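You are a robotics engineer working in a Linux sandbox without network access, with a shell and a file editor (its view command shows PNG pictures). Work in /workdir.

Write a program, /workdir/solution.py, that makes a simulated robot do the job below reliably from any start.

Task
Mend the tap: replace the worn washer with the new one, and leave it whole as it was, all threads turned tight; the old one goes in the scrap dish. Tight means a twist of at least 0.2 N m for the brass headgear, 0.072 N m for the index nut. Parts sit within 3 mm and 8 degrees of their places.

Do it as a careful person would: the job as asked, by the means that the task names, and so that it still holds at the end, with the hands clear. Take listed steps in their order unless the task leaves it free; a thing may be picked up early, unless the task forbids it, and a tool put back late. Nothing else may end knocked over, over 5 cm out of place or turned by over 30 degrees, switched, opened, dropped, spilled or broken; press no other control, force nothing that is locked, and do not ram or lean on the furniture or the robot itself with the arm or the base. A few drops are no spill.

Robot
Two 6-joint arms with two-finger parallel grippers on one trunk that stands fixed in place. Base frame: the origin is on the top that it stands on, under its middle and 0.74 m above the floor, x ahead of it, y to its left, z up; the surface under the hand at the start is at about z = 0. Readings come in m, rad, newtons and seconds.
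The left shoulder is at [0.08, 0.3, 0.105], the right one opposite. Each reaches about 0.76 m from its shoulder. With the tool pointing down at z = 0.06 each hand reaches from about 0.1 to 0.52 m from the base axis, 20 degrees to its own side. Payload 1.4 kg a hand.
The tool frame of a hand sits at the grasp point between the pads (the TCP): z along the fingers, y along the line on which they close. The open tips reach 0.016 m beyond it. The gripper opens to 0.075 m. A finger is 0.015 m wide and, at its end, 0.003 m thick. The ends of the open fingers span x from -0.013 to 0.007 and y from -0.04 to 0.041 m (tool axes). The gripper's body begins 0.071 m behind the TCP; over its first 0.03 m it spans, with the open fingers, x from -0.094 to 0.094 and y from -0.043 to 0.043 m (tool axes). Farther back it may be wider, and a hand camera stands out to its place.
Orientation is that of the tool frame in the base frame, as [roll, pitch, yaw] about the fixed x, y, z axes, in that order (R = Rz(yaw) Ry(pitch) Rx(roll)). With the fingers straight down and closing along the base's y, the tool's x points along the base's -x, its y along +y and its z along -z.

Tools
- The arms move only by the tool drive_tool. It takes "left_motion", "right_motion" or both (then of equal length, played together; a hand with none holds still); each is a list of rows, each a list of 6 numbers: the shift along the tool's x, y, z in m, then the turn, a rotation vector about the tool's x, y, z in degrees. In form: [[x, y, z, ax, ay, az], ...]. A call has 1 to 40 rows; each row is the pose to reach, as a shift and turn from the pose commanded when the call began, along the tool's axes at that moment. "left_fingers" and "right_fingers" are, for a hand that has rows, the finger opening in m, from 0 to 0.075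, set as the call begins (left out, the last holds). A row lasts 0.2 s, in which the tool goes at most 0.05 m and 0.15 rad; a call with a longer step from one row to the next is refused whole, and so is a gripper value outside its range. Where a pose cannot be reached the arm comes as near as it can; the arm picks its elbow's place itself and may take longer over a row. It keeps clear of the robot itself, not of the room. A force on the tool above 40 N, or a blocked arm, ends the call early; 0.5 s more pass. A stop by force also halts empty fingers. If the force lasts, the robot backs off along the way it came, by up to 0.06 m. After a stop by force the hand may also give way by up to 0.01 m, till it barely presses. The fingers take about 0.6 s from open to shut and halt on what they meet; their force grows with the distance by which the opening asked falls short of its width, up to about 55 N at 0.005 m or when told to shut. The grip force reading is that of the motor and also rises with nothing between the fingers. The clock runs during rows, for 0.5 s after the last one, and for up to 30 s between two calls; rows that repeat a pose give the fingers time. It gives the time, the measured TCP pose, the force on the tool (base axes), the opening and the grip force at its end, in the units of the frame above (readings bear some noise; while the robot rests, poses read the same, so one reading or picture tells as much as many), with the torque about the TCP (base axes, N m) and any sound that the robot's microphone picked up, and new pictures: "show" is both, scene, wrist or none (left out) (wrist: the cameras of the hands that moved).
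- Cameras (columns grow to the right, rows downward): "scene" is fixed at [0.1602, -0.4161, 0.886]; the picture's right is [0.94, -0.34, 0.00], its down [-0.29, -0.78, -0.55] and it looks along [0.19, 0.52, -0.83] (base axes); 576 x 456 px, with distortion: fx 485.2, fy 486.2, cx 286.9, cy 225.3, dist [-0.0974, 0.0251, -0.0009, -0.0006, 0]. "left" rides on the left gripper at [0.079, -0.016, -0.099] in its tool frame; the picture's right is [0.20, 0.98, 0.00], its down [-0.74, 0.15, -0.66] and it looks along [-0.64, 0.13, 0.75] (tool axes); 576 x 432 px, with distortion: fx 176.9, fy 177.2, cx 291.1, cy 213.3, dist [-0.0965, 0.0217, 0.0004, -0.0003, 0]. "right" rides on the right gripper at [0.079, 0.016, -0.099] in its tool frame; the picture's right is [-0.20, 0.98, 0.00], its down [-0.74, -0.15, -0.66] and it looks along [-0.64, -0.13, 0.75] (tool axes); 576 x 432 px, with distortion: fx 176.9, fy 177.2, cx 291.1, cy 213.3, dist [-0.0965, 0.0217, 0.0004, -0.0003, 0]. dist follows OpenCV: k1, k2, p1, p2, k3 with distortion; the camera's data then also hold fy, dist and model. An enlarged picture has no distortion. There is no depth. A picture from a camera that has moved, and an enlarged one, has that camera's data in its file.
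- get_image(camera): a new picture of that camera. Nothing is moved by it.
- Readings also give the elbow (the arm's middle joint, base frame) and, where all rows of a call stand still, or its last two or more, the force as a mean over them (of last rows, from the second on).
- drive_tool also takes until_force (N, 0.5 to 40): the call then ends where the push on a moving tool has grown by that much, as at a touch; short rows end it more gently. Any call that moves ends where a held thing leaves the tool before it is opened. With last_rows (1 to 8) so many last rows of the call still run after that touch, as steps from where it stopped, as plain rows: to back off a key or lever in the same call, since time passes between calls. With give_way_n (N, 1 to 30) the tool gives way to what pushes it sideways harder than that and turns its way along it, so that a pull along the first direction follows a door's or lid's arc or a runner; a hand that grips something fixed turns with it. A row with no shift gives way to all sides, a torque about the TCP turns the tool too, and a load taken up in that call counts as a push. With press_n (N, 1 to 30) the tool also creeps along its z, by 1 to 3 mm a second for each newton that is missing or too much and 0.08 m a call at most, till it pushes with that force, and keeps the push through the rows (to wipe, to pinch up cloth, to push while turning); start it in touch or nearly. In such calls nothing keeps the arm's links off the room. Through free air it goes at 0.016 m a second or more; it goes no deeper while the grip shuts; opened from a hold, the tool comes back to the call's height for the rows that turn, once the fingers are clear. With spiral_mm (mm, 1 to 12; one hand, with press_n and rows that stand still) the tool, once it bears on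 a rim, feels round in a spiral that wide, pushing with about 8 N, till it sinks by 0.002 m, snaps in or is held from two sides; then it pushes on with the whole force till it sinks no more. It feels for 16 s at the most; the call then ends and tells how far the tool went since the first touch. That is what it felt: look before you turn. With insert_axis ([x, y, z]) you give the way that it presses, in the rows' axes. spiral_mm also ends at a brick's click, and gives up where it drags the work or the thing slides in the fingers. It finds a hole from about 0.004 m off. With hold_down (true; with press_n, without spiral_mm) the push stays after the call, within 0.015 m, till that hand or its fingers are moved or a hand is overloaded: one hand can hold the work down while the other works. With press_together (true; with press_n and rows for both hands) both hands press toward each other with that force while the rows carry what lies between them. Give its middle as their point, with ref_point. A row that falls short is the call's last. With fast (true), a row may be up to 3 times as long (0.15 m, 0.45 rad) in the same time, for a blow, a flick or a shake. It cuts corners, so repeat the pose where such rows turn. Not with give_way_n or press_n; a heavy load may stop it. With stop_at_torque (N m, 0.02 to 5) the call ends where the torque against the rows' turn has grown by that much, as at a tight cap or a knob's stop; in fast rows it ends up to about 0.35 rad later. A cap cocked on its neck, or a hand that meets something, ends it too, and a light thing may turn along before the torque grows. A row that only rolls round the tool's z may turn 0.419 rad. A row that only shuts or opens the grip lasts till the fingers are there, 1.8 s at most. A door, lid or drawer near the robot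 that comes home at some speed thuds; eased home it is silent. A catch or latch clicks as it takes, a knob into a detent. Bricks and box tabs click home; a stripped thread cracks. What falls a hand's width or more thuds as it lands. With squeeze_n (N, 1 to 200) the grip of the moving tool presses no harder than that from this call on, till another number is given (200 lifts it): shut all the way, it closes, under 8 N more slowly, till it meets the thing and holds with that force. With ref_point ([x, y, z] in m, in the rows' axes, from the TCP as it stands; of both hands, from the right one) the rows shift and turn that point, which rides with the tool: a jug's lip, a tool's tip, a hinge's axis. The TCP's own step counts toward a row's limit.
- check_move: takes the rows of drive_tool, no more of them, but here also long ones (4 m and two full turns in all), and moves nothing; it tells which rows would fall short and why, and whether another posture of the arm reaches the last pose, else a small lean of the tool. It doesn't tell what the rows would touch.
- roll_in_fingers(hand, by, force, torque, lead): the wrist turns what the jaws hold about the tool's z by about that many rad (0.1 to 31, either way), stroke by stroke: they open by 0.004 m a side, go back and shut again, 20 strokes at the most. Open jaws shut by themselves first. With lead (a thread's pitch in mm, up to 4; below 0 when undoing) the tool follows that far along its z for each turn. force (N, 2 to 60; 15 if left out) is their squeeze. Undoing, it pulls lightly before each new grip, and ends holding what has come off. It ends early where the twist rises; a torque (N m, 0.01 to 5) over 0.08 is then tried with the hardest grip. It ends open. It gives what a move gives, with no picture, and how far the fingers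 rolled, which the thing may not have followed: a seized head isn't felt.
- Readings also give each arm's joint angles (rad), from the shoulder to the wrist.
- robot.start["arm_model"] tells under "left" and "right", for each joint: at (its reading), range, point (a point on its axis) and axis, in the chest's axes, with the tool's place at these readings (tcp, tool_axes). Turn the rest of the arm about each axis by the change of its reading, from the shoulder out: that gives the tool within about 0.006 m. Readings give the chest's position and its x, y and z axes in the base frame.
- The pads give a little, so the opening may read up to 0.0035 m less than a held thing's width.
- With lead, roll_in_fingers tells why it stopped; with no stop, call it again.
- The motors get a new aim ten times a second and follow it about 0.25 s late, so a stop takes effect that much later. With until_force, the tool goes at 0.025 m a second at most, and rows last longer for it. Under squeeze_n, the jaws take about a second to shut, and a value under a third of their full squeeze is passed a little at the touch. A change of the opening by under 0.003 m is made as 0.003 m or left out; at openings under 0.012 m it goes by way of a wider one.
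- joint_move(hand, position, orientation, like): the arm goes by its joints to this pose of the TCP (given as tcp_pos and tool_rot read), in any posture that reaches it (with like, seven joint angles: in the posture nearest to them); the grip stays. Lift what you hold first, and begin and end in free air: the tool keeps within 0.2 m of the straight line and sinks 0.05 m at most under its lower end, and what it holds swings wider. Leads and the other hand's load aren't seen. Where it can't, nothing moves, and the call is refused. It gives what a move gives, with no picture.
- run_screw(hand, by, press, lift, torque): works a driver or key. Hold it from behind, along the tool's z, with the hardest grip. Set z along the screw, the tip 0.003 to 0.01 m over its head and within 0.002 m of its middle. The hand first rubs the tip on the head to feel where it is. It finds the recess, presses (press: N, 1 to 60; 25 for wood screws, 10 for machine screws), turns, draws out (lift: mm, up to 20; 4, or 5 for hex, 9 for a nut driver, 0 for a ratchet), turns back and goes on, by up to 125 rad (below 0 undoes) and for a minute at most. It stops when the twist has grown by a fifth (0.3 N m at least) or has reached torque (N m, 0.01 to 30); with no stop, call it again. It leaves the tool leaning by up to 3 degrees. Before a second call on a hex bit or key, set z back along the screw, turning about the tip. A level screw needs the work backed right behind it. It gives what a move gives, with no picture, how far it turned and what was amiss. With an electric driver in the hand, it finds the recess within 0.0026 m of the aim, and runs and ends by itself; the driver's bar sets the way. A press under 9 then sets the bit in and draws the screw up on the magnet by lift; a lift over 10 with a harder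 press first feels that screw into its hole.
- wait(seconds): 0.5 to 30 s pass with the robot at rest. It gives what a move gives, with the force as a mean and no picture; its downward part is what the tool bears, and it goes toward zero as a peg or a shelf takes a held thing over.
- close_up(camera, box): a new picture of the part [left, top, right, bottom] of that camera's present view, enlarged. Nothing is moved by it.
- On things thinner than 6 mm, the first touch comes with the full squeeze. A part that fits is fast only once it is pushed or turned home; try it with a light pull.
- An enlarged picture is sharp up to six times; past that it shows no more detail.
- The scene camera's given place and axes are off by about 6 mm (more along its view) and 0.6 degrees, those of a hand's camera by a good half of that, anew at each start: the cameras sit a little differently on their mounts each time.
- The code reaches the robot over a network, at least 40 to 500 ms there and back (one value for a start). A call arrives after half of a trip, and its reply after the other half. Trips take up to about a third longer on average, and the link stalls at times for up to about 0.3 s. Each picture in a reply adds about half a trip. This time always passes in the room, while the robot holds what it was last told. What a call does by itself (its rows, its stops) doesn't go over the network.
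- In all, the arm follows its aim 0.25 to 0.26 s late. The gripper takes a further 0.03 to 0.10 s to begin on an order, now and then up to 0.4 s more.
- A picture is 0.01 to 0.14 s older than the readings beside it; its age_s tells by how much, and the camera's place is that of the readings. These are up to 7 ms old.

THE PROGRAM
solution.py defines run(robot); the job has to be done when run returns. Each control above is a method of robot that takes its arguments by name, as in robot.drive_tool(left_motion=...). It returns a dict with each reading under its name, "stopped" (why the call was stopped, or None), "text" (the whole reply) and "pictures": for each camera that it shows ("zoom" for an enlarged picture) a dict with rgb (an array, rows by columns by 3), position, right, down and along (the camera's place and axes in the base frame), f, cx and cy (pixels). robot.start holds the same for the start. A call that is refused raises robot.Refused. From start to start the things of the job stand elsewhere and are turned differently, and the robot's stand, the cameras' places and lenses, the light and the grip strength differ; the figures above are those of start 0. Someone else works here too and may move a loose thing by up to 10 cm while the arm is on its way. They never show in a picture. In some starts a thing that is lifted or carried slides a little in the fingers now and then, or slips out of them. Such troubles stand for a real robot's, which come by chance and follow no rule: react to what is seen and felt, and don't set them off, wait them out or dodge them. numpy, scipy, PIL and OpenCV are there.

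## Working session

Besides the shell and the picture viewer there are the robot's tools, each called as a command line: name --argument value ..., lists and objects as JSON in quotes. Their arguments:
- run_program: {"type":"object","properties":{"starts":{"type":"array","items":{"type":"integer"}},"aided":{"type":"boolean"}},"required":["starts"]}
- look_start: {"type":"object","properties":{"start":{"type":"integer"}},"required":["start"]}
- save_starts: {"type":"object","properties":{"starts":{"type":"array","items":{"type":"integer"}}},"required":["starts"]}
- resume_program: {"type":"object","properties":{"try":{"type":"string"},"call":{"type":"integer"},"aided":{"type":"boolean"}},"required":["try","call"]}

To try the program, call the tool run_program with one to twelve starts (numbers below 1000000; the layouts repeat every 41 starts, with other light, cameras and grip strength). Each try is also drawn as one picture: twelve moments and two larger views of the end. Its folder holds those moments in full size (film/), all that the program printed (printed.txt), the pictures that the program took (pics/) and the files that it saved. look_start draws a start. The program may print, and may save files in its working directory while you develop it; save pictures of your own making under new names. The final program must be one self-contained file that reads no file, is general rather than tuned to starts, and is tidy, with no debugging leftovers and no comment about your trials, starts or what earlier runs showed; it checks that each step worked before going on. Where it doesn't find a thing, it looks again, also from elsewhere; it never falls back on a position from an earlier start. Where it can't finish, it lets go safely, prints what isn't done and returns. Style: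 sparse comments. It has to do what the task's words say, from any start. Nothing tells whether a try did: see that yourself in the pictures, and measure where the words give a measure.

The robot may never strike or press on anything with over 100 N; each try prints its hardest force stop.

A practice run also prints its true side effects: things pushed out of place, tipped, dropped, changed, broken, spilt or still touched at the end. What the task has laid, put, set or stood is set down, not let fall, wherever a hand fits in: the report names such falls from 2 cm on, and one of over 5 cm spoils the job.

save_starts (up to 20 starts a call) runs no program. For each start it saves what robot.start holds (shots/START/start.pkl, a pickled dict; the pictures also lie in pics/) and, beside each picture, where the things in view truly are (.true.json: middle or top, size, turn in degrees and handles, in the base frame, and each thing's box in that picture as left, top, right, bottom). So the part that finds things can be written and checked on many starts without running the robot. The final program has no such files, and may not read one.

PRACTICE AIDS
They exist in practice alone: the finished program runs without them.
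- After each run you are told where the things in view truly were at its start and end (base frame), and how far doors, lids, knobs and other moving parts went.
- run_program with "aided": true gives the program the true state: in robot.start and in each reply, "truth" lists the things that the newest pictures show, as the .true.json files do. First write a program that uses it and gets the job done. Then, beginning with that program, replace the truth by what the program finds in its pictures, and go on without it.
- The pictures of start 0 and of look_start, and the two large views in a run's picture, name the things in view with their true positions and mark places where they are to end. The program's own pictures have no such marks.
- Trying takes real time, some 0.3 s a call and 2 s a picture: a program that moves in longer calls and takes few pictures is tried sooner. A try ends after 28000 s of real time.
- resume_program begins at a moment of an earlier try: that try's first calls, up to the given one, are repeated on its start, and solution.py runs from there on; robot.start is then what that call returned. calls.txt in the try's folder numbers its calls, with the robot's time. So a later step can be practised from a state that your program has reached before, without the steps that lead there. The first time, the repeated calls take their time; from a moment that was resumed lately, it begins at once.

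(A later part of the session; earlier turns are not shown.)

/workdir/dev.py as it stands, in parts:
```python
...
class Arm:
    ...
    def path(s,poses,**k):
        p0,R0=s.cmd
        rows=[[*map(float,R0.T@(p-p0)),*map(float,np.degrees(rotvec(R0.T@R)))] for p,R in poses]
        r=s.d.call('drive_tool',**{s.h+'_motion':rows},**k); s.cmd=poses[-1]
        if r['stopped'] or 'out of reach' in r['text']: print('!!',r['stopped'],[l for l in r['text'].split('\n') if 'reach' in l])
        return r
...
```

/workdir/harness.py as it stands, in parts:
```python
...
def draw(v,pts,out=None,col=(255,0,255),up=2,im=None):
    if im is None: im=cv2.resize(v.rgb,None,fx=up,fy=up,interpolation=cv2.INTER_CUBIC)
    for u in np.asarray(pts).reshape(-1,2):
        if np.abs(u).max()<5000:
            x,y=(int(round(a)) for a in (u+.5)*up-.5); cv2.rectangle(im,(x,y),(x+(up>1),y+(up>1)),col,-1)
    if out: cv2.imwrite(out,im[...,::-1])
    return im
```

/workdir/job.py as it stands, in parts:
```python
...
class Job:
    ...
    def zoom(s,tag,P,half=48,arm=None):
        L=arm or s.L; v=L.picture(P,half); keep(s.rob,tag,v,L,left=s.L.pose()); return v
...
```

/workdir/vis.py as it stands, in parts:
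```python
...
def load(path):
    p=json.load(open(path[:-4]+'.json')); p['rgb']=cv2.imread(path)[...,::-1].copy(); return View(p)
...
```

run_program --starts '[5,9,14,16]' --aided true

```text
start 5: the program ran to its end; ended at 76 s after 40 calls; force stops 0; side effects: tap index is still touched; picture: runs/020_start5/film.png
truly, at the start (base frame, m): new washer middle [0.392, 0.039, 0.029], turned 69.0 degrees; brass headgear middle [0.375, 0.2, 0.1], turned -90.0 degrees; chrome shroud middle [0.375, 0.2, 0.086], turned -90.0 degrees; cross handle middle [0.375, 0.2, 0.121], turned -90.0 degrees; marker ring middle [0.375, 0.2, 0.129], turned -90.0 degrees; index nut middle [0.375, 0.2, 0.139], turned -90.0 degrees; tap scrap top [0.375, 0.375, 0.013], turned -90.0 degrees; red shorts middle [0.412, -0.195, 0.033], its own corners (two of the hem, then the upper outer ends) [[0.363, -0.184, 0.001], [0.369, -0.302, 0.001], [0.478, -0.314, 0.004], [0.504, -0.166, 0.003]], the middle of its top edge [0.433, -0.271, 0.001], 18% lying open; spare tap body middle [0.358, 0.2, 0.039], turned -90.0 degrees; scrap dish middle [0.375, 0.375, 0.02], turned -90.0 degrees; tap mending board middle [0.345, 0.2, 0.005], turned -90.0 degrees; tap leaflet middle [0.66, 0.239, 0.133], turned -87.0 degrees; teal t-shirt middle [0.419, 0.625, 0.035], its own corners (two of the hem, then the upper outer ends) [[0.338, 0.63, 0.002], [0.414, 0.648, 0.001], [0.435, 0.527, 0.001], [0.358, 0.698, 0.003]], the middle of its top edge [0.511, 0.572, 0.002], 17% lying open; tea towel middle [0.722, -0.161, 0.191], its own corners [[0.856, -0.15, 0.088], [0.611, -0.15, 0.066], [0.593, -0.172, 0.082], [0.833, -0.166, 0.065]], 10% lying open
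truly, at the end (base frame, m): new washer middle [0.392, 0.039, 0.029], turned 69.0 degrees; fibre seal middle [0.375, 0.2, 0.069], turned -90.0 degrees; brass headgear middle [0.375, 0.2, 0.101], turned -154.0 degrees; chrome shroud middle [0.375, 0.2, 0.088], turned -154.0 degrees; cross handle middle [0.375, 0.2, 0.122], turned -153.0 degrees; marker ring middle [0.375, 0.2, 0.131], turned -153.0 degrees; index nut middle [0.375, 0.2, 0.14], turned -152.0 degrees; tap scrap top [0.375, 0.375, 0.013], turned -90.0 degrees; spare tap body middle [0.358, 0.2, 0.039], turned -90.0 degrees; tap mending board middle [0.345, 0.2, 0.005], turned -90.0 degrees; scrap dish middle [0.375, 0.375, 0.02], turned -90.0 degrees; red shorts middle [0.412, -0.195, 0.033], its own corners (two of the hem, then the upper outer ends) [[0.363, -0.184, 0.001], [0.369, -0.302, 0.001], [0.478, -0.314, 0.004], [0.504, -0.166, 0.003]], the middle of its top edge [0.433, -0.271, 0.001], 18% lying open; tap leaflet middle [0.66, 0.239, 0.133], turned -87.0 degrees; teal t-shirt middle [0.419, 0.625, 0.035], its own corners (two of the hem, then the upper outer ends) [[0.338, 0.63, 0.002], [0.414, 0.648, 0.001], [0.435, 0.527, 0.001], [0.358, 0.698, 0.003]], the middle of its top edge [0.511, 0.572, 0.002], 17% lying open
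calibrated True
right 301 [-40.89  27.   -24.39  51.23 -52.3   40.23] [0.17 0.11 0.27]
right 136 [  3.29 -31.77   1.9 ] [0.42 1.76 0.84] [-109.51 -288.51   99.53] [ 0.89  0.05  2.11  0.01  1.28 -0.29]
[  0.78   0.39 135.79] 0.0189 38.3 [9, 8, 8]
[  1.28   0.17 137.27] 0.0189 38.0 [107, 107, 106]
[  1.45   0.97 136.91] 0.0189 39.2 [-152, -153, -154]
max grip 39.4

start 9: the program ran to its end; ended at 77 s after 40 calls; force stops 0; side effects: tap index is still touched; picture: runs/020_start9/film.png
truly, at the start (base frame, m): new washer middle [0.324, 0.096, 0.029], turned 12.0 degrees; brass headgear middle [0.325, 0.2, 0.1], turned -90.0 degrees; chrome shroud middle [0.325, 0.2, 0.086], turned -90.0 degrees; cross handle middle [0.325, 0.2, 0.121], turned -90.0 degrees; marker ring middle [0.325, 0.2, 0.129], turned -90.0 degrees; index nut middle [0.325, 0.2, 0.139], turned -90.0 degrees; tap scrap top [0.325, 0.375, 0.013], turned -90.0 degrees; red shorts middle [0.362, -0.195, 0.033], its own corners (two of the hem, then the upper outer ends) [[0.313, -0.184, 0.001], [0.319, -0.302, 0.001], [0.428, -0.314, 0.004], [0.454, -0.166, 0.003]], the middle of its top edge [0.383, -0.271, 0.001], 18% lying open; scrap dish middle [0.325, 0.375, 0.02], turned -90.0 degrees; spare tap body middle [0.308, 0.2, 0.039], turned -90.0 degrees; tap mending board middle [0.295, 0.2, 0.005], turned -90.0 degrees; tap leaflet middle [0.632, 0.22, 0.133], turned -100.0 degrees; tea towel middle [0.672, -0.161, 0.191], its own corners [[0.806, -0.15, 0.088], [0.561, -0.15, 0.066], [0.543, -0.172, 0.082], [0.783, -0.166, 0.065]], 10% lying open; teal t-shirt middle [0.369, 0.625, 0.035], its own corners (two of the hem, then the upper outer ends) [[0.288,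 0.63, 0.002], [0.364, 0.648, 0.001], [0.385, 0.527, 0.001], [0.308, 0.698, 0.003]], the middle of its top edge [0.461, 0.572, 0.002], 17% lying open; tea towel middle [0.734, -0.159, -0.104], its own corners [[0.877, -0.149, -0.205], [0.611, -0.146, -0.229], [0.592, -0.165, -0.205], [0.863, -0.168, -0.225]], 10% lying open
truly, at the end (base frame, m): new washer middle [0.324, 0.096, 0.029], turned 12.0 degrees; fibre seal middle [0.325, 0.2, 0.069], turned -90.0 degrees; brass headgear middle [0.325, 0.2, 0.101], turned -153.0 degrees; chrome shroud middle [0.325, 0.2, 0.088], turned -153.0 degrees; cross handle middle [0.325, 0.2, 0.122], turned -152.0 degrees; marker ring middle [0.325, 0.2, 0.131], turned -152.0 degrees; index nut middle [0.325, 0.2, 0.14], turned -152.0 degrees; tap scrap top [0.325, 0.375, 0.013], turned -90.0 degrees; spare tap body middle [0.308, 0.2, 0.039], turned -90.0 degrees; tap mending board middle [0.295, 0.2, 0.005], turned -90.0 degrees; scrap dish middle [0.325, 0.375, 0.02], turned -90.0 degrees; red shorts middle [0.362, -0.195, 0.033], its own corners (two of the hem, then the upper outer ends) [[0.313, -0.184, 0.001], [0.319, -0.302, 0.001], [0.428, -0.314, 0.004], [0.454, -0.166, 0.003]], the middle of its top edge [0.383, -0.271, 0.001], 18% lying open; tap leaflet middle [0.632, 0.22, 0.133], turned -100.0 degrees; teal t-shirt middle [0.369, 0.625, 0.035], its own corners (two of the hem, then the upper outer ends) [[0.288, 0.63, 0.002], [0.364, 0.648, 0.001], [0.385, 0.527, 0.001], [0.308, 0.698, 0.003]], the middle of its top edge [0.461, 0.572, 0.002], 17% lying open
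calibrated False
right 285 [-17.44  32.52 -21.46  15.04 -14.33 -78.25] [0.2  0.05 0.13]
right 167 [  3.63 -27.07   3.14] [0.02 1.34 0.55] [-123.4  -279.4   102.54] [ 1.03 -0.09  2.24  0.02  1.41 -0.04]
[  1.51  -0.3  135.88] 0.019 36.4 [10, 10, 10]
[  2.06   0.93 136.48] 0.0188 35.2 [108, 108, 107]
[  2.23   0.01 136.98] 0.0185 37.0 [-152, -152, -153]
max grip 55.8

start 14: the program ran to its end; ended at 76 s after 41 calls; force stops 0; side effects: tap index is still touched; picture: runs/020_start14/film.png
truly, at the start (base frame, m): new washer middle [0.352, 0.016, 0.029], turned -73.0 degrees; brass headgear middle [0.325, 0.15, 0.1], turned -90.0 degrees; chrome shroud middle [0.325, 0.15, 0.086], turned -90.0 degrees; cross handle middle [0.325, 0.15, 0.121], turned -90.0 degrees; marker ring middle [0.325, 0.15, 0.129], turned -90.0 degrees; index nut middle [0.325, 0.15, 0.139], turned -90.0 degrees; tap scrap top [0.325, 0.325, 0.013], turned -90.0 degrees; red shorts middle [0.362, -0.245, 0.033], its own corners (two of the hem, then the upper outer ends) [[0.313, -0.234, 0.001], [0.319, -0.352, 0.001], [0.428, -0.364, 0.004], [0.454, -0.216, 0.003]], the middle of its top edge [0.383, -0.321, 0.001], 18% lying open; scrap dish middle [0.325, 0.325, 0.02], turned -90.0 degrees; spare tap body middle [0.308, 0.15, 0.039], turned -90.0 degrees; tap mending board middle [0.295, 0.15, 0.005], turned -90.0 degrees; tap leaflet middle [0.627, 0.178, 0.133], turned -90.0 degrees; tea towel middle [0.672, -0.211, 0.191], its own corners [[0.806, -0.2, 0.088], [0.561, -0.2, 0.066], [0.543, -0.222, 0.082], [0.783, -0.216, 0.065]], 10% lying open; teal t-shirt middle [0.369, 0.575, 0.035], its own corners (two of the hem, then the upper outer ends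) [[0.288, 0.58, 0.002], [0.364, 0.598, 0.001], [0.385, 0.477, 0.001], [0.308, 0.648, 0.003]], the middle of its top edge [0.461, 0.522, 0.002], 17% lying open; tea towel middle [0.734, -0.209, -0.104], its own corners [[0.877, -0.199, -0.205], [0.611, -0.196, -0.229], [0.592, -0.215, -0.205], [0.863, -0.218, -0.225]], 10% lying open
truly, at the end (base frame, m): new washer middle [0.352, 0.016, 0.029], turned -72.0 degrees; fibre seal middle [0.325, 0.15, 0.069], turned -90.0 degrees; brass headgear middle [0.325, 0.15, 0.101], turned -152.0 degrees; chrome shroud middle [0.325, 0.15, 0.088], turned -152.0 degrees; cross handle middle [0.325, 0.15, 0.122], turned -151.0 degrees; marker ring middle [0.325, 0.15, 0.131], turned -151.0 degrees; index nut middle [0.325, 0.15, 0.14], turned -151.0 degrees; tap scrap top [0.325, 0.325, 0.013], turned -90.0 degrees; spare tap body middle [0.308, 0.15, 0.039], turned -90.0 degrees; tap mending board middle [0.295, 0.15, 0.005], turned -90.0 degrees; scrap dish middle [0.325, 0.325, 0.02], turned -90.0 degrees; red shorts middle [0.362, -0.245, 0.033], its own corners (two of the hem, then the upper outer ends) [[0.313, -0.234, 0.001], [0.319, -0.352, 0.001], [0.428, -0.364, 0.004], [0.454, -0.216, 0.003]], the middle of its top edge [0.383, -0.321, 0.001], 18% lying open; tap leaflet middle [0.627, 0.178, 0.133], turned -90.0 degrees; teal t-shirt middle [0.369, 0.575, 0.035], its own corners (two of the hem, then the upper outer ends) [[0.288, 0.58, 0.002], [0.364, 0.598, 0.001], [0.385, 0.477, 0.001], [0.308, 0.648, 0.003]], the middle of its top edge [0.461, 0.522, 0.002], 17% lying open
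calibrated True
right 300 [ 69.15 -19.91   9.19 -54.08  53.85  33.62] [-0.22  0.04 -0.16]
right 151 [-0.75 14.91 -6.01] [-0.25 -2.59 -0.19] [-162.85 -213.99   96.  ] [ 1.   -0.22  2.36  0.1   1.53 -0.03]
[  0.95  -0.28 135.81] 0.0189 36.8 [10, 10, 10]
[  1.45  -0.43 136.79] 0.0189 38.3 [110, 110, 109]
[  1.67   0.09 136.99] 0.0189 38.0 [-151, -151, -152]
max grip 57.2

start 16: the program ran to its end; ended at 71 s after 40 calls; force stops 0; side effects: tap index is still touched; picture: runs/020_start16/film.png
truly, at the start (base frame, m): new washer middle [0.425, -0.024, 0.029], turned 108.0 degrees; brass headgear middle [0.375, 0.15, 0.1], turned -90.0 degrees; chrome shroud middle [0.375, 0.15, 0.086], turned -90.0 degrees; cross handle middle [0.375, 0.15, 0.121], turned -90.0 degrees; marker ring middle [0.375, 0.15, 0.129], turned -90.0 degrees; index nut middle [0.375, 0.15, 0.139], turned -90.0 degrees; tap scrap top [0.375, 0.325, 0.013], turned -90.0 degrees; red shorts middle [0.412, -0.245, 0.033], its own corners (two of the hem, then the upper outer ends) [[0.363, -0.234, 0.001], [0.369, -0.352, 0.001], [0.478, -0.364, 0.004], [0.504, -0.216, 0.003]], the middle of its top edge [0.433, -0.321, 0.001], 18% lying open; scrap dish middle [0.375, 0.325, 0.02], turned -90.0 degrees; spare tap body middle [0.358, 0.15, 0.039], turned -90.0 degrees; tap mending board middle [0.345, 0.15, 0.005], turned -90.0 degrees; teal t-shirt middle [0.419, 0.575, 0.035], its own corners (two of the hem, then the upper outer ends) [[0.338, 0.58, 0.002], [0.414, 0.598, 0.001], [0.435, 0.477, 0.001], [0.358, 0.648, 0.003]], the middle of its top edge [0.511, 0.522, 0.002], 17% lying open; tap leaflet middle [0.68, 0.139, 0.133], turned -98.0 degrees; tea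 towel middle [0.722, -0.211, 0.191], its own corners [[0.856, -0.2, 0.088], [0.611, -0.2, 0.066], [0.593, -0.222, 0.082], [0.833, -0.216, 0.065]], 10% lying open
truly, at the end (base frame, m): new washer middle [0.425, -0.024, 0.029], turned 108.0 degrees; fibre seal middle [0.375, 0.15, 0.069], turned -90.0 degrees; brass headgear middle [0.375, 0.15, 0.101], turned -155.0 degrees; chrome shroud middle [0.375, 0.15, 0.088], turned -155.0 degrees; cross handle middle [0.375, 0.15, 0.122], turned -154.0 degrees; marker ring middle [0.375, 0.15, 0.131], turned -154.0 degrees; index nut middle [0.375, 0.15, 0.14], turned -153.0 degrees; tap scrap top [0.375, 0.325, 0.013], turned -90.0 degrees; spare tap body middle [0.358, 0.15, 0.039], turned -90.0 degrees; tap mending board middle [0.345, 0.15, 0.005], turned -90.0 degrees; scrap dish middle [0.375, 0.325, 0.02], turned -90.0 degrees; red shorts middle [0.412, -0.245, 0.033], its own corners (two of the hem, then the upper outer ends) [[0.363, -0.234, 0.001], [0.369, -0.352, 0.001], [0.478, -0.364, 0.004], [0.504, -0.216, 0.003]], the middle of its top edge [0.433, -0.321, 0.001], 18% lying open; tap leaflet middle [0.68, 0.139, 0.133], turned -98.0 degrees; teal t-shirt middle [0.419, 0.575, 0.035], its own corners (two of the hem, then the upper outer ends) [[0.338, 0.58, 0.002], [0.414, 0.598, 0.001], [0.435, 0.477, 0.001], [0.358, 0.648, 0.003]], the middle of its top edge [0.511, 0.522, 0.002], 17% lying open
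calibrated True
right 305 [ 16.12   0.71 -13.77  17.31  25.48  -9.45] [-0.    0.05  0.09]
right 166 [-1.02 -4.54 -0.77] [-0.23 -0.42  0.45] [-147.38 -245.27   98.95] [ 0.84 -0.12  2.28  0.03  1.31 -0.16]
[  1.32  -0.54 135.87] 0.019 32.5 [10, 10, 9]
[  1.04  -0.03 136.64] 0.019 36.0 [109, 108, 108]
[  1.31   1.   136.16] 0.0188 36.3 [-153, -154, -155]
max grip 54.1
```

```bash
cd /workdir && ls runs/020_start9/pics | grep png | head -12; python3 - <<'E'
import glob,pickle,cv2,numpy as np,sys
sys.path.insert(0,'/workdir')
from harness import *
rows=[]
for s in (5,9,14,16):
    d=f'/workdir/runs/020_start{s}/'
    cal=cv2.imread(sorted(glob.glob(d+'pics/*zoom.png'))[0])[...,::-1]
    w=pickle.load(open(sorted(glob.glob(d+'v_*rwide.pkl'))[1],'rb'))['view']
    im=draw(w,w.obs[2],up=1)
    z=pickle.load(open(sorted(glob.glob(d+'v_*rring.pkl'))[-1],'rb'))['view'].rgb
    l=pickle.load(open(sorted(glob.glob(d+'v_*lring.pkl'))[-1],'rb'))['view'].rgb
    rows.append(np.hstack([cv2.resize(i,(384,288),interpolation=cv2.INTER_AREA) for i in (cal,im[::-1,::-1],z[::-1,::-1],l)]))
cv2.imwrite('/tmp/m.png',np.vstack(rows)[...,::-1])
E
```

```text
000_left.png
000_right.png
000_scene.png
005_left.png
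009_zoom.png
013_left.png
015_right.png
018_right.png
019_zoom.png
020_zoom.png
022_left.png
037_zoom.png
```

View /tmp/m.png

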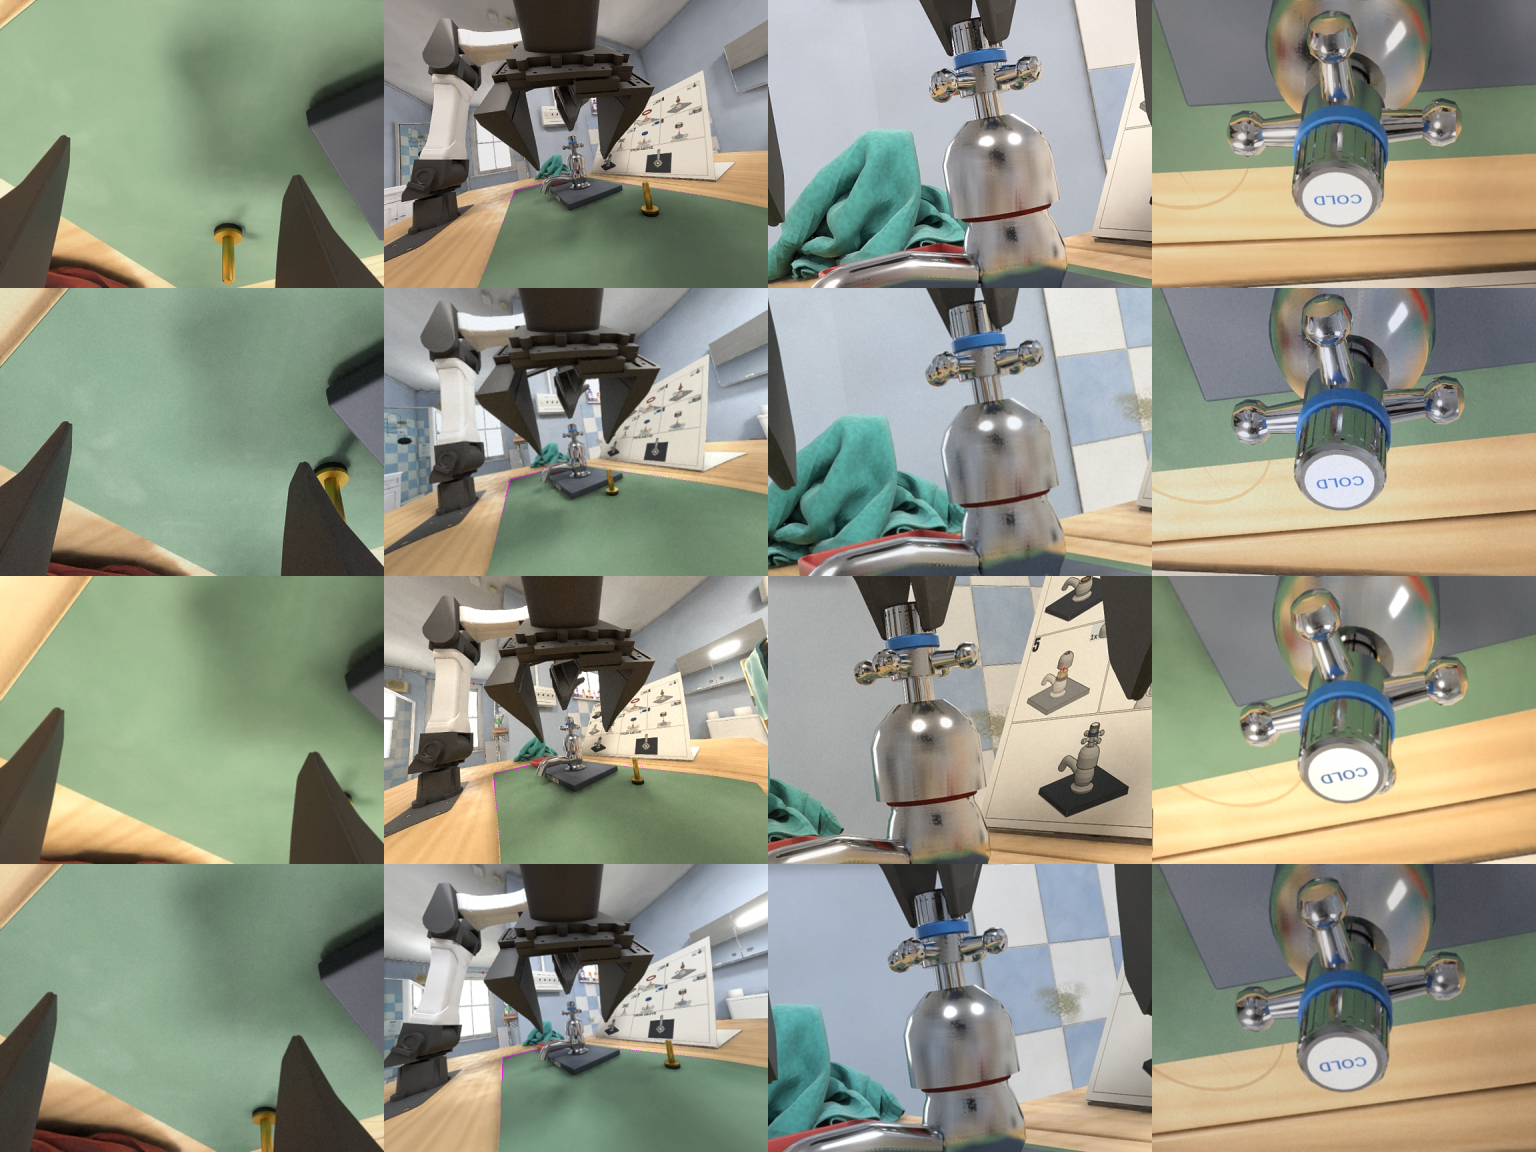

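```bash
cd /workdir && ls && cat core.py
```

```text
__pycache__
ba.py
ba2.py
core.py
dev.py
harness.py
job.py
kin.py
last.sh
mont.py
pics
runs
shots
solution.py
start0
tab.py
vis.py
import numpy as np, cv2
from scipy.ndimage import gaussian_filter1d
from scipy.spatial.transform import Rotation

X, Y, Z = np.eye(3)
DOWN = np.diag([-1.0, 1.0, -1.0])
JOINTS = [0, 1, 3, 4, 5, 6]
TIP = np.array([0.0, 0.0, 0.016])
TILT = np.radians(15)
BOARD = dict(x=-0.03, half=(0.133, 0.248), top=0.009)
PLATE = dict(half=(0.06, 0.075), top=0.023, round=0.0015)

class Trouble(Exception):
    pass

def unit(v):
    return v / np.linalg.norm(v, axis=-1, keepdims=True)

def rot(v):
    return cv2.Rodrigues(np.asarray(v, float).reshape(3, 1))[0]

def rotvec(R):
    w = np.array([R[2, 1] - R[1, 2], R[0, 2] - R[2, 0], R[1, 0] - R[0, 1]]) / 2
    s, c = np.linalg.norm(w), (np.trace(R) - 1) / 2
    if s < 1e-6:
        return w if c > 0 else cv2.Rodrigues(R)[0].ravel()
    return w / s * np.arctan2(s, c)

def square(M):
    U, _, V = np.linalg.svd(np.array(M, float))
    return U @ V

def attitude(yaw, tilt=TILT):
    return rot(Z * yaw) @ rot(-Y * tilt) @ DOWN

class View:
    def __init__(self, pic):
        self.rgb = np.asarray(pic['rgb'])
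        self.c = np.array(pic['position'], float)
        self.R = square(np.array([pic['right'], pic['down'], pic['along']]).T)
        self.f = np.array([pic['f'], pic.get('fy', pic['f'])])
        self.pp = np.array([pic['cx'], pic['cy']])
        self.dist = pic.get('dist')
        self.h, self.w = self.rgb.shape[:2]

    def at(self, c, R):
        v = object.__new__(View)
        v.__dict__.update(self.__dict__, c=c, R=R)
        return v

    def px(self, P):
        d = (P - self.c) @ self.R
        xy = d[..., :2] / np.maximum(d[..., 2:], 1e-3)
        if self.dist is not None:
            k1, k2, p1, p2, _ = self.dist
            x, y = xy[..., 0], xy[..., 1]
            r = x * x + y * y
            g = 1 + k1 * r + k2 * r * r
            xy = np.stack([x * g + 2 * p1 * x * y + p2 * (r + 2 * x * x),
                           y * g + p1 * (r + 2 * y * y) + 2 * p2 * x * y], -1)
        return xy * self.f + self.pp

    def ray(self, uv):
        xy = (np.array(uv, float) - self.pp) / self.f
        if self.dist is not None:
            xy = cv2.undistortPoints(xy.reshape(-1, 1, 2), np.eye(3), np.array(self.dist, float)).reshape(xy.shape)
        return unit(np.concatenate([xy, np.ones(xy.shape[:-1] + (1,))], -1) @ self.R.T)

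    def on_level(self, uv, z):
        r = self.ray(uv)
        return self.c + r * ((z - self.c[2]) / r[..., 2:])

    def inside(self, uv, margin=3):
        return (uv > margin).all(-1) & (uv < [self.w - 1 - margin, self.h - 1 - margin]).all(-1)

def sample(F, uv):
    uv = np.asarray(uv, np.float32)
    shape = uv.shape[:-1]
    uv = uv.reshape(-1, shape[-1], 2)
    out = cv2.remap(F, uv[..., 0].copy(), uv[..., 1].copy(), cv2.INTER_LINEAR, borderMode=cv2.BORDER_REPLICATE)
    return out.reshape(shape + F.shape[2:])

def scan(F, uv, n, reach, sigma=1.0):
    s = np.arange(-reach - 3, reach + 3.01, 0.5)
    profile = sample(F, uv[:, None] + s[None, :, None] * n[:, None])
    g = gaussian_filter1d(profile, sigma * 2, axis=1, order=1, mode='nearest') * 2
    if g.ndim == 3:
        g = np.linalg.norm(g, axis=2)
    k, i = g[:, 6:-6].argmax(1) + 6, np.arange(len(uv))
    a, b, c = g[i, k - 1], g[i, k], g[i, k + 1]
    return s[k] + 0.25 * np.clip((a - c) / np.minimum(a - 2 * b + c, -1e-9), -2, 2), b * ((b >= a) & (b >= c))

def board_relative(view, blur=0.8):
    I = cv2.GaussianBlur(view.rgb.astype(np.float32), (0, 0), blur) + 4
    L = np.log(I)
    green = (2 * L[..., 1] - L[..., 0] - L[..., 2] > 0.3) & (L[..., 1] > L[..., 0] + 0.03) & (L[..., 1] > L[..., 2]) & (I[..., 1] > 40)
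    return I / (np.median(I[green], 0) if green.sum() > 200 else np.float32([105, 145, 105]))

def bench_edges(c):
    P, N, T, kind = [], [], [], []
    for axis, sign in [(0, 1), (0, -1), (1, 1), (1, -1)]:
        n, t = np.eye(3)[axis] * sign, np.eye(3)[1 - axis]
        half, rho = PLATE['half'], PLATE['round']
        beyond = c @ n - half[axis]
        e = n * (half[axis] - rho) + Z * (BOARD['top'] + rho if beyond > 0 else PLATE['top'] - rho)
        m = unit(np.cross(t, e - c))
        m *= np.sign(m @ n)
        P.append(e + m * rho + np.linspace(-1, 1, 40)[:, None] * (half[1 - axis] - 0.004) * t)
        N += [m] * 40
        kind += [2 if beyond > 0.012 else 0] * 40
        half = BOARD['half']
        e = X * BOARD['x'] + Z * BOARD['top'] + n * half[axis]
        P.append(e + np.linspace(-1, 1, 100)[:, None] * (half[1 - axis] - 0.006) * t)
        N += [-n] * 100
        kind += [1] * 100
        T += [t] * 140
    return np.concatenate(P), np.array(N), np.array(T), np.array(kind)

def edge_normals(v, P, N, T):
    uv = v.px(P)
    t = unit(v.px(P + T * 1e-4) - uv + 1e-12)
    n = np.stack([t[:, 1], -t[:, 0]], 1)
    n *= np.sign(((v.px(P + N * 1e-4) - uv) * n).sum(1))[:, None]
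    return uv, n, v.inside(uv) & (unit(P - v.c) @ v.R[:, 2] > 0.3)

def fit_bench(v, rough=False):
    I = board_relative(v)
    F = [I[..., 1] - 0.62 * I[..., 2], I[..., 1] - 0.62 * I[..., 0]]
    if rough:
        L = np.log(I)
        G = np.exp(-((L[..., 1] - L[..., 0]) ** 2 + (L[..., 1] - L[..., 2]) ** 2) / (2 * 0.15 ** 2))
        G = cv2.GaussianBlur(G.astype(np.float32), (0, 0), 2)
        grid = np.arange(-0.2, 0.2001, 0.008) * v.f[0]
        shifts = np.stack(np.meshgrid(grid, grid), -1).reshape(-1, 1, 2)
        best = (-np.inf,)
        for roll in np.radians([-6, -3, 0, 3, 6]):
            u = v.at(v.c, v.R @ rot(Z * roll))
            P, N, T, kind = bench_edges(u.c)
            uv, n, ok = edge_normals(u, P, N, T)
            uv, n = uv[ok & (kind != 1)], n[ok & (kind != 1)] * 0.018 * v.f[0]
            score = (sample(G, shifts + uv + n) - sample(G, shifts + uv - n)).sum(1)
            if score.max() > best[0]:
                best = (score.max(), u, uv.mean(0), shifts[score.argmax(), 0])
        _, u, middle, shift = best
        v = u.at(u.c, rot(np.cross(u.ray(middle + shift), u.ray(middle))) @ u.R)
    for i, reach in enumerate([12, 8, 6, 12, 8, 5, 3, 2, 2] if rough else [10, 6, 4, 2, 2]):
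        P, N, T, kind = bench_edges(v.c)
        uv, n, ok = edge_normals(v, P, N, T)
        if rough and i < 3:
            ok &= kind != 1
            kind = kind * 0
        ok &= kind < 2
        P, kind, uv, n = P[ok], kind[ok], uv[ok], n[ok]
        offset, strength = np.zeros((2, len(P)))
        for k in set(kind):
            offset[kind == k], strength[kind == k] = scan(F[k], uv[kind == k], n[kind == k], reach)
        e = uv + n * offset[:, None]
        out, ins = np.log(sample(I, e + n * 4)), np.log(sample(I, e - n * 4))
        good = (strength > 0.015) & (np.abs(out[:, 1] - out[:, 0]) < 0.15) & (np.abs(out[:, 1] - out[:, 2]) < 0.17)
        good &= np.where(kind == 0, ins[:, 2] - ins[:, 1], ins[:, 0] - ins[:, 1]) > 0.25
        P, n, e, kind = P[good], n[good], e[good], kind[good]
        for _ in range(3):
            def residual(x):
                return ((v.at(v.c + x[:3], rot(x[3:]) @ v.R).px(P) - e) * n).sum(1)
            r = residual(np.zeros(6))
            J = np.array([(residual(d * 1e-5) - r) / 1e-5 for d in np.eye(6)]).T
            w = 1 / (1 + (r / (reach * 0.25)) ** 2)
            H = J.T @ (J * w[:, None]) + np.diag([1e3] * 3 + [30] * 3)
            x = -np.linalg.solve(H, J.T @ (w * r))
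            v = v.at(v.c + x[:3], rot(x[3:]) @ v.R)
    v.obs = (P, n, e, kind, r)
    v.info = H
    return v

class Arm:
    def __init__(self, robot, side):
        self.robot, self.side = robot, side
        start = robot.start
        model, chest = start['arm_model'][side], np.array(start['chest position'])
        self.zero, self.limits = np.array(model['at'])[JOINTS], np.array(model['range'])[JOINTS]
        self.points, self.axes = np.array(model['point'])[JOINTS] + chest, unit(np.array(model['axis'])[JOINTS])
        self.tool = (np.array(model['tcp']) + chest, square(np.array(model['tool_axes']).T))
        self.lag = np.array([[8, 19, 11, 18, 17, 14], [-8, -24, -18, -18, -17, -15]]) * 1e-3
        self.kick = np.abs(self.lag) * 1.5
        self.error = np.zeros(6)
        self.origin, self.shift = np.zeros((2, 3))
        self.take(start)
        self.aim = self.q
        self.lens = View(start['pictures'][side])
        p, R = self.read
        self.mount = (R.T @ (self.lens.c - p), R.T @ self.lens.R)

    def fk(self, q):
        R, t, axes, points = np.eye(3), np.zeros(3), [], []
        for a, p, d in zip(self.axes, self.points, q - self.zero):
            axes.append(R @ a)
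            points.append(R @ p + t)
            Q = rot(a * d)
            t, R = t + R @ (p - Q @ p), R @ Q
        p, axes = R @ self.tool[0] + t, np.array(axes)
        return p, R @ self.tool[1], np.vstack([np.cross(axes, p - np.array(points)).T, axes.T])

    def ik(self, p, R, q):
        for _ in range(60):
            p0, R0, J = self.fk(q)
            e = np.r_[p - p0, rotvec(R @ R0.T)]
            if np.abs(e).max() < 1e-6:
                return q
            d = np.linalg.solve(J.T @ J + 1e-7 * np.eye(6), J.T @ e)
            q = q + d * min(1, 0.3 / np.abs(d).max())
        return None

    def take(self, reply):
        get = lambda key: np.array(reply[self.side + '_' + key])
        p, R = get('tcp_pos'), Rotation.from_euler('xyz', get('tool_rot')).as_matrix()
        q = get('joint angles')[JOINTS]
        p0, R0, J = self.fk(q)
        w = np.array([1e4] * 3 + [2e3] * 3)
        A = np.vstack([J * w[:, None], np.eye(6) * 2500])
        self.q = q + np.linalg.lstsq(A, np.r_[np.r_[p - p0, rotvec(R @ R0.T)] * w, np.zeros(6)], rcond=None)[0]
        self.read = (p, R)
        self.gap, self.force, self.torque = float(get('finger_gap')), get('contact_force'), get('ft_torque')
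        self.reply = reply
        return reply

    def pose(self, q=None):
        p, R, _ = self.fk((self.q if q is None else q) + self.error)
        return p + R @ TIP + self.shift - self.origin, R

    def joints(self, p, R, near=None):
        q = self.ik(p + self.origin - self.shift - R @ TIP, R, (self.q if near is None else near) + self.error)
        if q is None:
            raise Trouble('a place is out of reach')
        return q - self.error

    def bearing(self, p):
        d = p + self.origin - self.points[0]
        return np.arctan2(d[1], d[0])

    def jump(self, p, R):
        q = self.joints(p, R)
        p, R, _ = self.fk(q)
        self.take(self.robot.joint_move(hand=self.side, position=p.tolist(), orientation=Rotation.from_matrix(R).as_euler('xyz').tolist()))
        self.aim = q

    def send(self, aims, **options):
        steps, last = [], self.aim
        for q in aims:
            q = np.clip(q, self.limits[:, 0] + 0.02, self.limits[:, 1] - 0.02)
            (p0, R0, _), (p, R, _) = self.fk(last), self.fk(q)
            n = int(max(np.linalg.norm(p - p0) / 0.045, np.linalg.norm(rotvec(R0.T @ R)) / 0.14)) + 1
            steps += [last + (q - last) * (k + 1) / n for k in range(n)]
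            last = q
        for k in range(0, len(steps), 40):
            p0, R0, _ = self.fk(self.aim)
            rows = []
            for q in steps[k:k + 40]:
                p, R, _ = self.fk(q)
                rows.append(np.r_[R0.T @ (p - p0), np.degrees(rotvec(R0.T @ R))].tolist())
            reply = self.take(self.robot.drive_tool(**{self.side + '_motion': rows}, **options))
            self.aim = self.q if reply['stopped'] else q
            if reply['stopped']:
                break
        return reply

    def follow(self, path, hold=3, learn=True, **options):
        middle = self.lag.mean(0)
        aims, last, lead = [], self.q, middle
        for q in path:
            d = q - last
            lead = np.where(d > 3e-4, self.lag[0], np.where(d < -3e-4, self.lag[1], lead))
            aims.append(q + lead)
            last = q
        before = self.q
        self.send(aims + aims[-1:] * hold + [last + middle], **options)
        if learn:
            tail = last - ([before] + list(path))[max(0, len(path) - 4)]
            for j in range(6):
                if abs(tail[j]) > 0.012 and abs(last[j] - self.q[j]) < 0.02:
                    self.lag[int(tail[j] < 0), j] += 0.4 * (last[j] - self.q[j])

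    def line(self, p, R, step=0.03, turn=0.11, start=None):
        q = self.q if start is None else start
        p0, R0 = self.pose(q)
        w = rotvec(R0.T @ R)
        n = int(max(np.linalg.norm(p - p0) / step, np.linalg.norm(w) / turn)) + 1
        path = []
        for k in range(1, n + 1):
            q = self.joints(p0 + (p - p0) * k / n, R0 @ rot(w * k / n), q)
            path.append(q)
        return path

    def move(self, p, R, step=0.03, **options):
        self.follow(self.line(np.array(p, float), R, step), **options)

    def trim(self, p, side=0.0005, height=0.0006, tries=10):
        use = [0, 1, 3]
        for n in range(tries + 1):
            e = p - self.pose()[0]
            if np.hypot(*e[:2]) < side and abs(e[2]) < height or n == tries:
                return n
            _, R, J = self.fk(self.q + self.error)
            J = (J[:3] + np.cross(J[3:].T, R @ TIP).T)[:, use]
            want = np.zeros(6)
            want[use] = np.linalg.solve(J, e)
            want[use] *= np.abs(want[use]) * np.linalg.norm(J, axis=0) > np.array([side, height, side]) * 0.55
            way, before = (want < 0).astype(int), self.q
            rest = before + self.lag.mean(0)
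            pulse = np.sign(want) * (self.kick[way, range(6)] + 1.2 * np.abs(want))
            self.send([rest + pulse] * 2 + [rest])
            short = (want - (self.q - before)) * np.sign(want)
            stuck = (want != 0) & (short > 0.7 * np.abs(want))
            self.kick[way, range(6)] += np.where(stuck, 0.1 * self.kick[way, range(6)], np.clip(0.6 * short, -0.004, 0.003))

    def lower(self, z, rows=4, **options):
        q = self.q.copy()
        for _ in range(3):
            dz = self.pose(q + np.eye(6)[1] * 1e-4)[0][2] - self.pose(q)[0][2]
            q[1] += (z - self.pose(q)[0][2]) / dz * 1e-4
        self.follow([self.q + (q - self.q) * (k + 1) / rows for k in range(rows)], **options)

    def above(self, p, R, height):
        q = self.joints(np.array(p, float), R)
        q[1] -= height / np.hypot(*(p + self.origin - self.points[1])[:2])
        return self.pose(q)

    def fingers(self, gap, rows=4, **options):
        self.send([self.aim] * rows, **{self.side + '_fingers': float(gap)}, **options)

    def camera(self, view=None):
        p, R = self.pose()
        return (view or self.lens).at(p + R @ (self.mount[0] - TIP), R @ self.mount[1])

    def picture(self, point=None, half=48):
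        if point is None:
            return self.camera(View(self.robot.get_image(camera=self.side)['pictures'][self.side]))
        size = np.array([half, half * 0.75])
        uv = np.clip(self.camera().px(np.array(point, float)), size, [self.lens.w, self.lens.h] - size)
        reply = self.robot.close_up(camera=self.side, box=[int(a) for a in np.r_[uv - size, uv + size]])
        return self.camera(View(reply['pictures']['zoom']))

    def correct(self, view):
        R = view.R @ self.mount[1].T
        tip = view.c - R @ (self.mount[0] - TIP)
        self.shift = np.zeros(3)
        w = np.array([1e3] * 3 + [200] * 3)
        for _ in range(2):
            p0, R0, J = self.fk(self.q + self.error)
            e = np.r_[tip + self.origin - R @ TIP - p0, rotvec(R @ R0.T)]
            A = np.vstack([J * w[:, None], np.eye(6) * 25])
            self.error = self.error + np.linalg.lstsq(A, np.r_[e * w, -self.error * 25], rcond=None)[0]
        self.shift = tip - self.pose()[0]

    def calibrate(self):
        p, R = self.pose()
        mark = p + R[:, 0] * 0.006
        v = self.picture(mark, 76)
        up = unit(np.cross(mark - v.c, R[:, 1]))
        up *= np.sign(up @ R[:, 2])
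        across, along = np.arange(-0.018, 0.018, 1e-4), np.arange(0.014, -0.016, -1e-4)
        bright = cv2.GaussianBlur(v.rgb.max(2).astype(np.float32), (0, 0), 0.7)
        span, ends = self.gap + 0.0034, []
        for sign in (-1, 1):
            P = mark + (sign * span / 2 + across)[None, :, None] * R[:, 1] + along[:, None, None] * up
            I = sample(bright, v.px(P))
            dark = I < (np.percentile(I[-40:], 10) + np.median(I[:40])) / 2
            labels = cv2.connectedComponents(dark.astype(np.uint8))[1]
            if not dark[-1].any():
                return False
            finger = labels == np.bincount(labels[-1][dark[-1]]).argmax()
            top = np.argmax(finger.sum(1) >= 15)
            if not 10 < top < 260 or finger[top + 20].sum() > 65:
                return False
            ends.append(P[top, 0] + R[:, 1] * np.nonzero(finger[top + 5:top + 20])[1].mean() * 1e-4)
        scale = span / np.linalg.norm(ends[1] - ends[0])
        if abs((ends[1] - ends[0]) @ up) > 0.002 or abs(scale - 1) > 0.14:
            return False
        self.mount = (self.mount[0] + R.T @ (mark - (np.mean(ends, 0) - v.c) * scale - v.c), self.mount[1])
        return True
```

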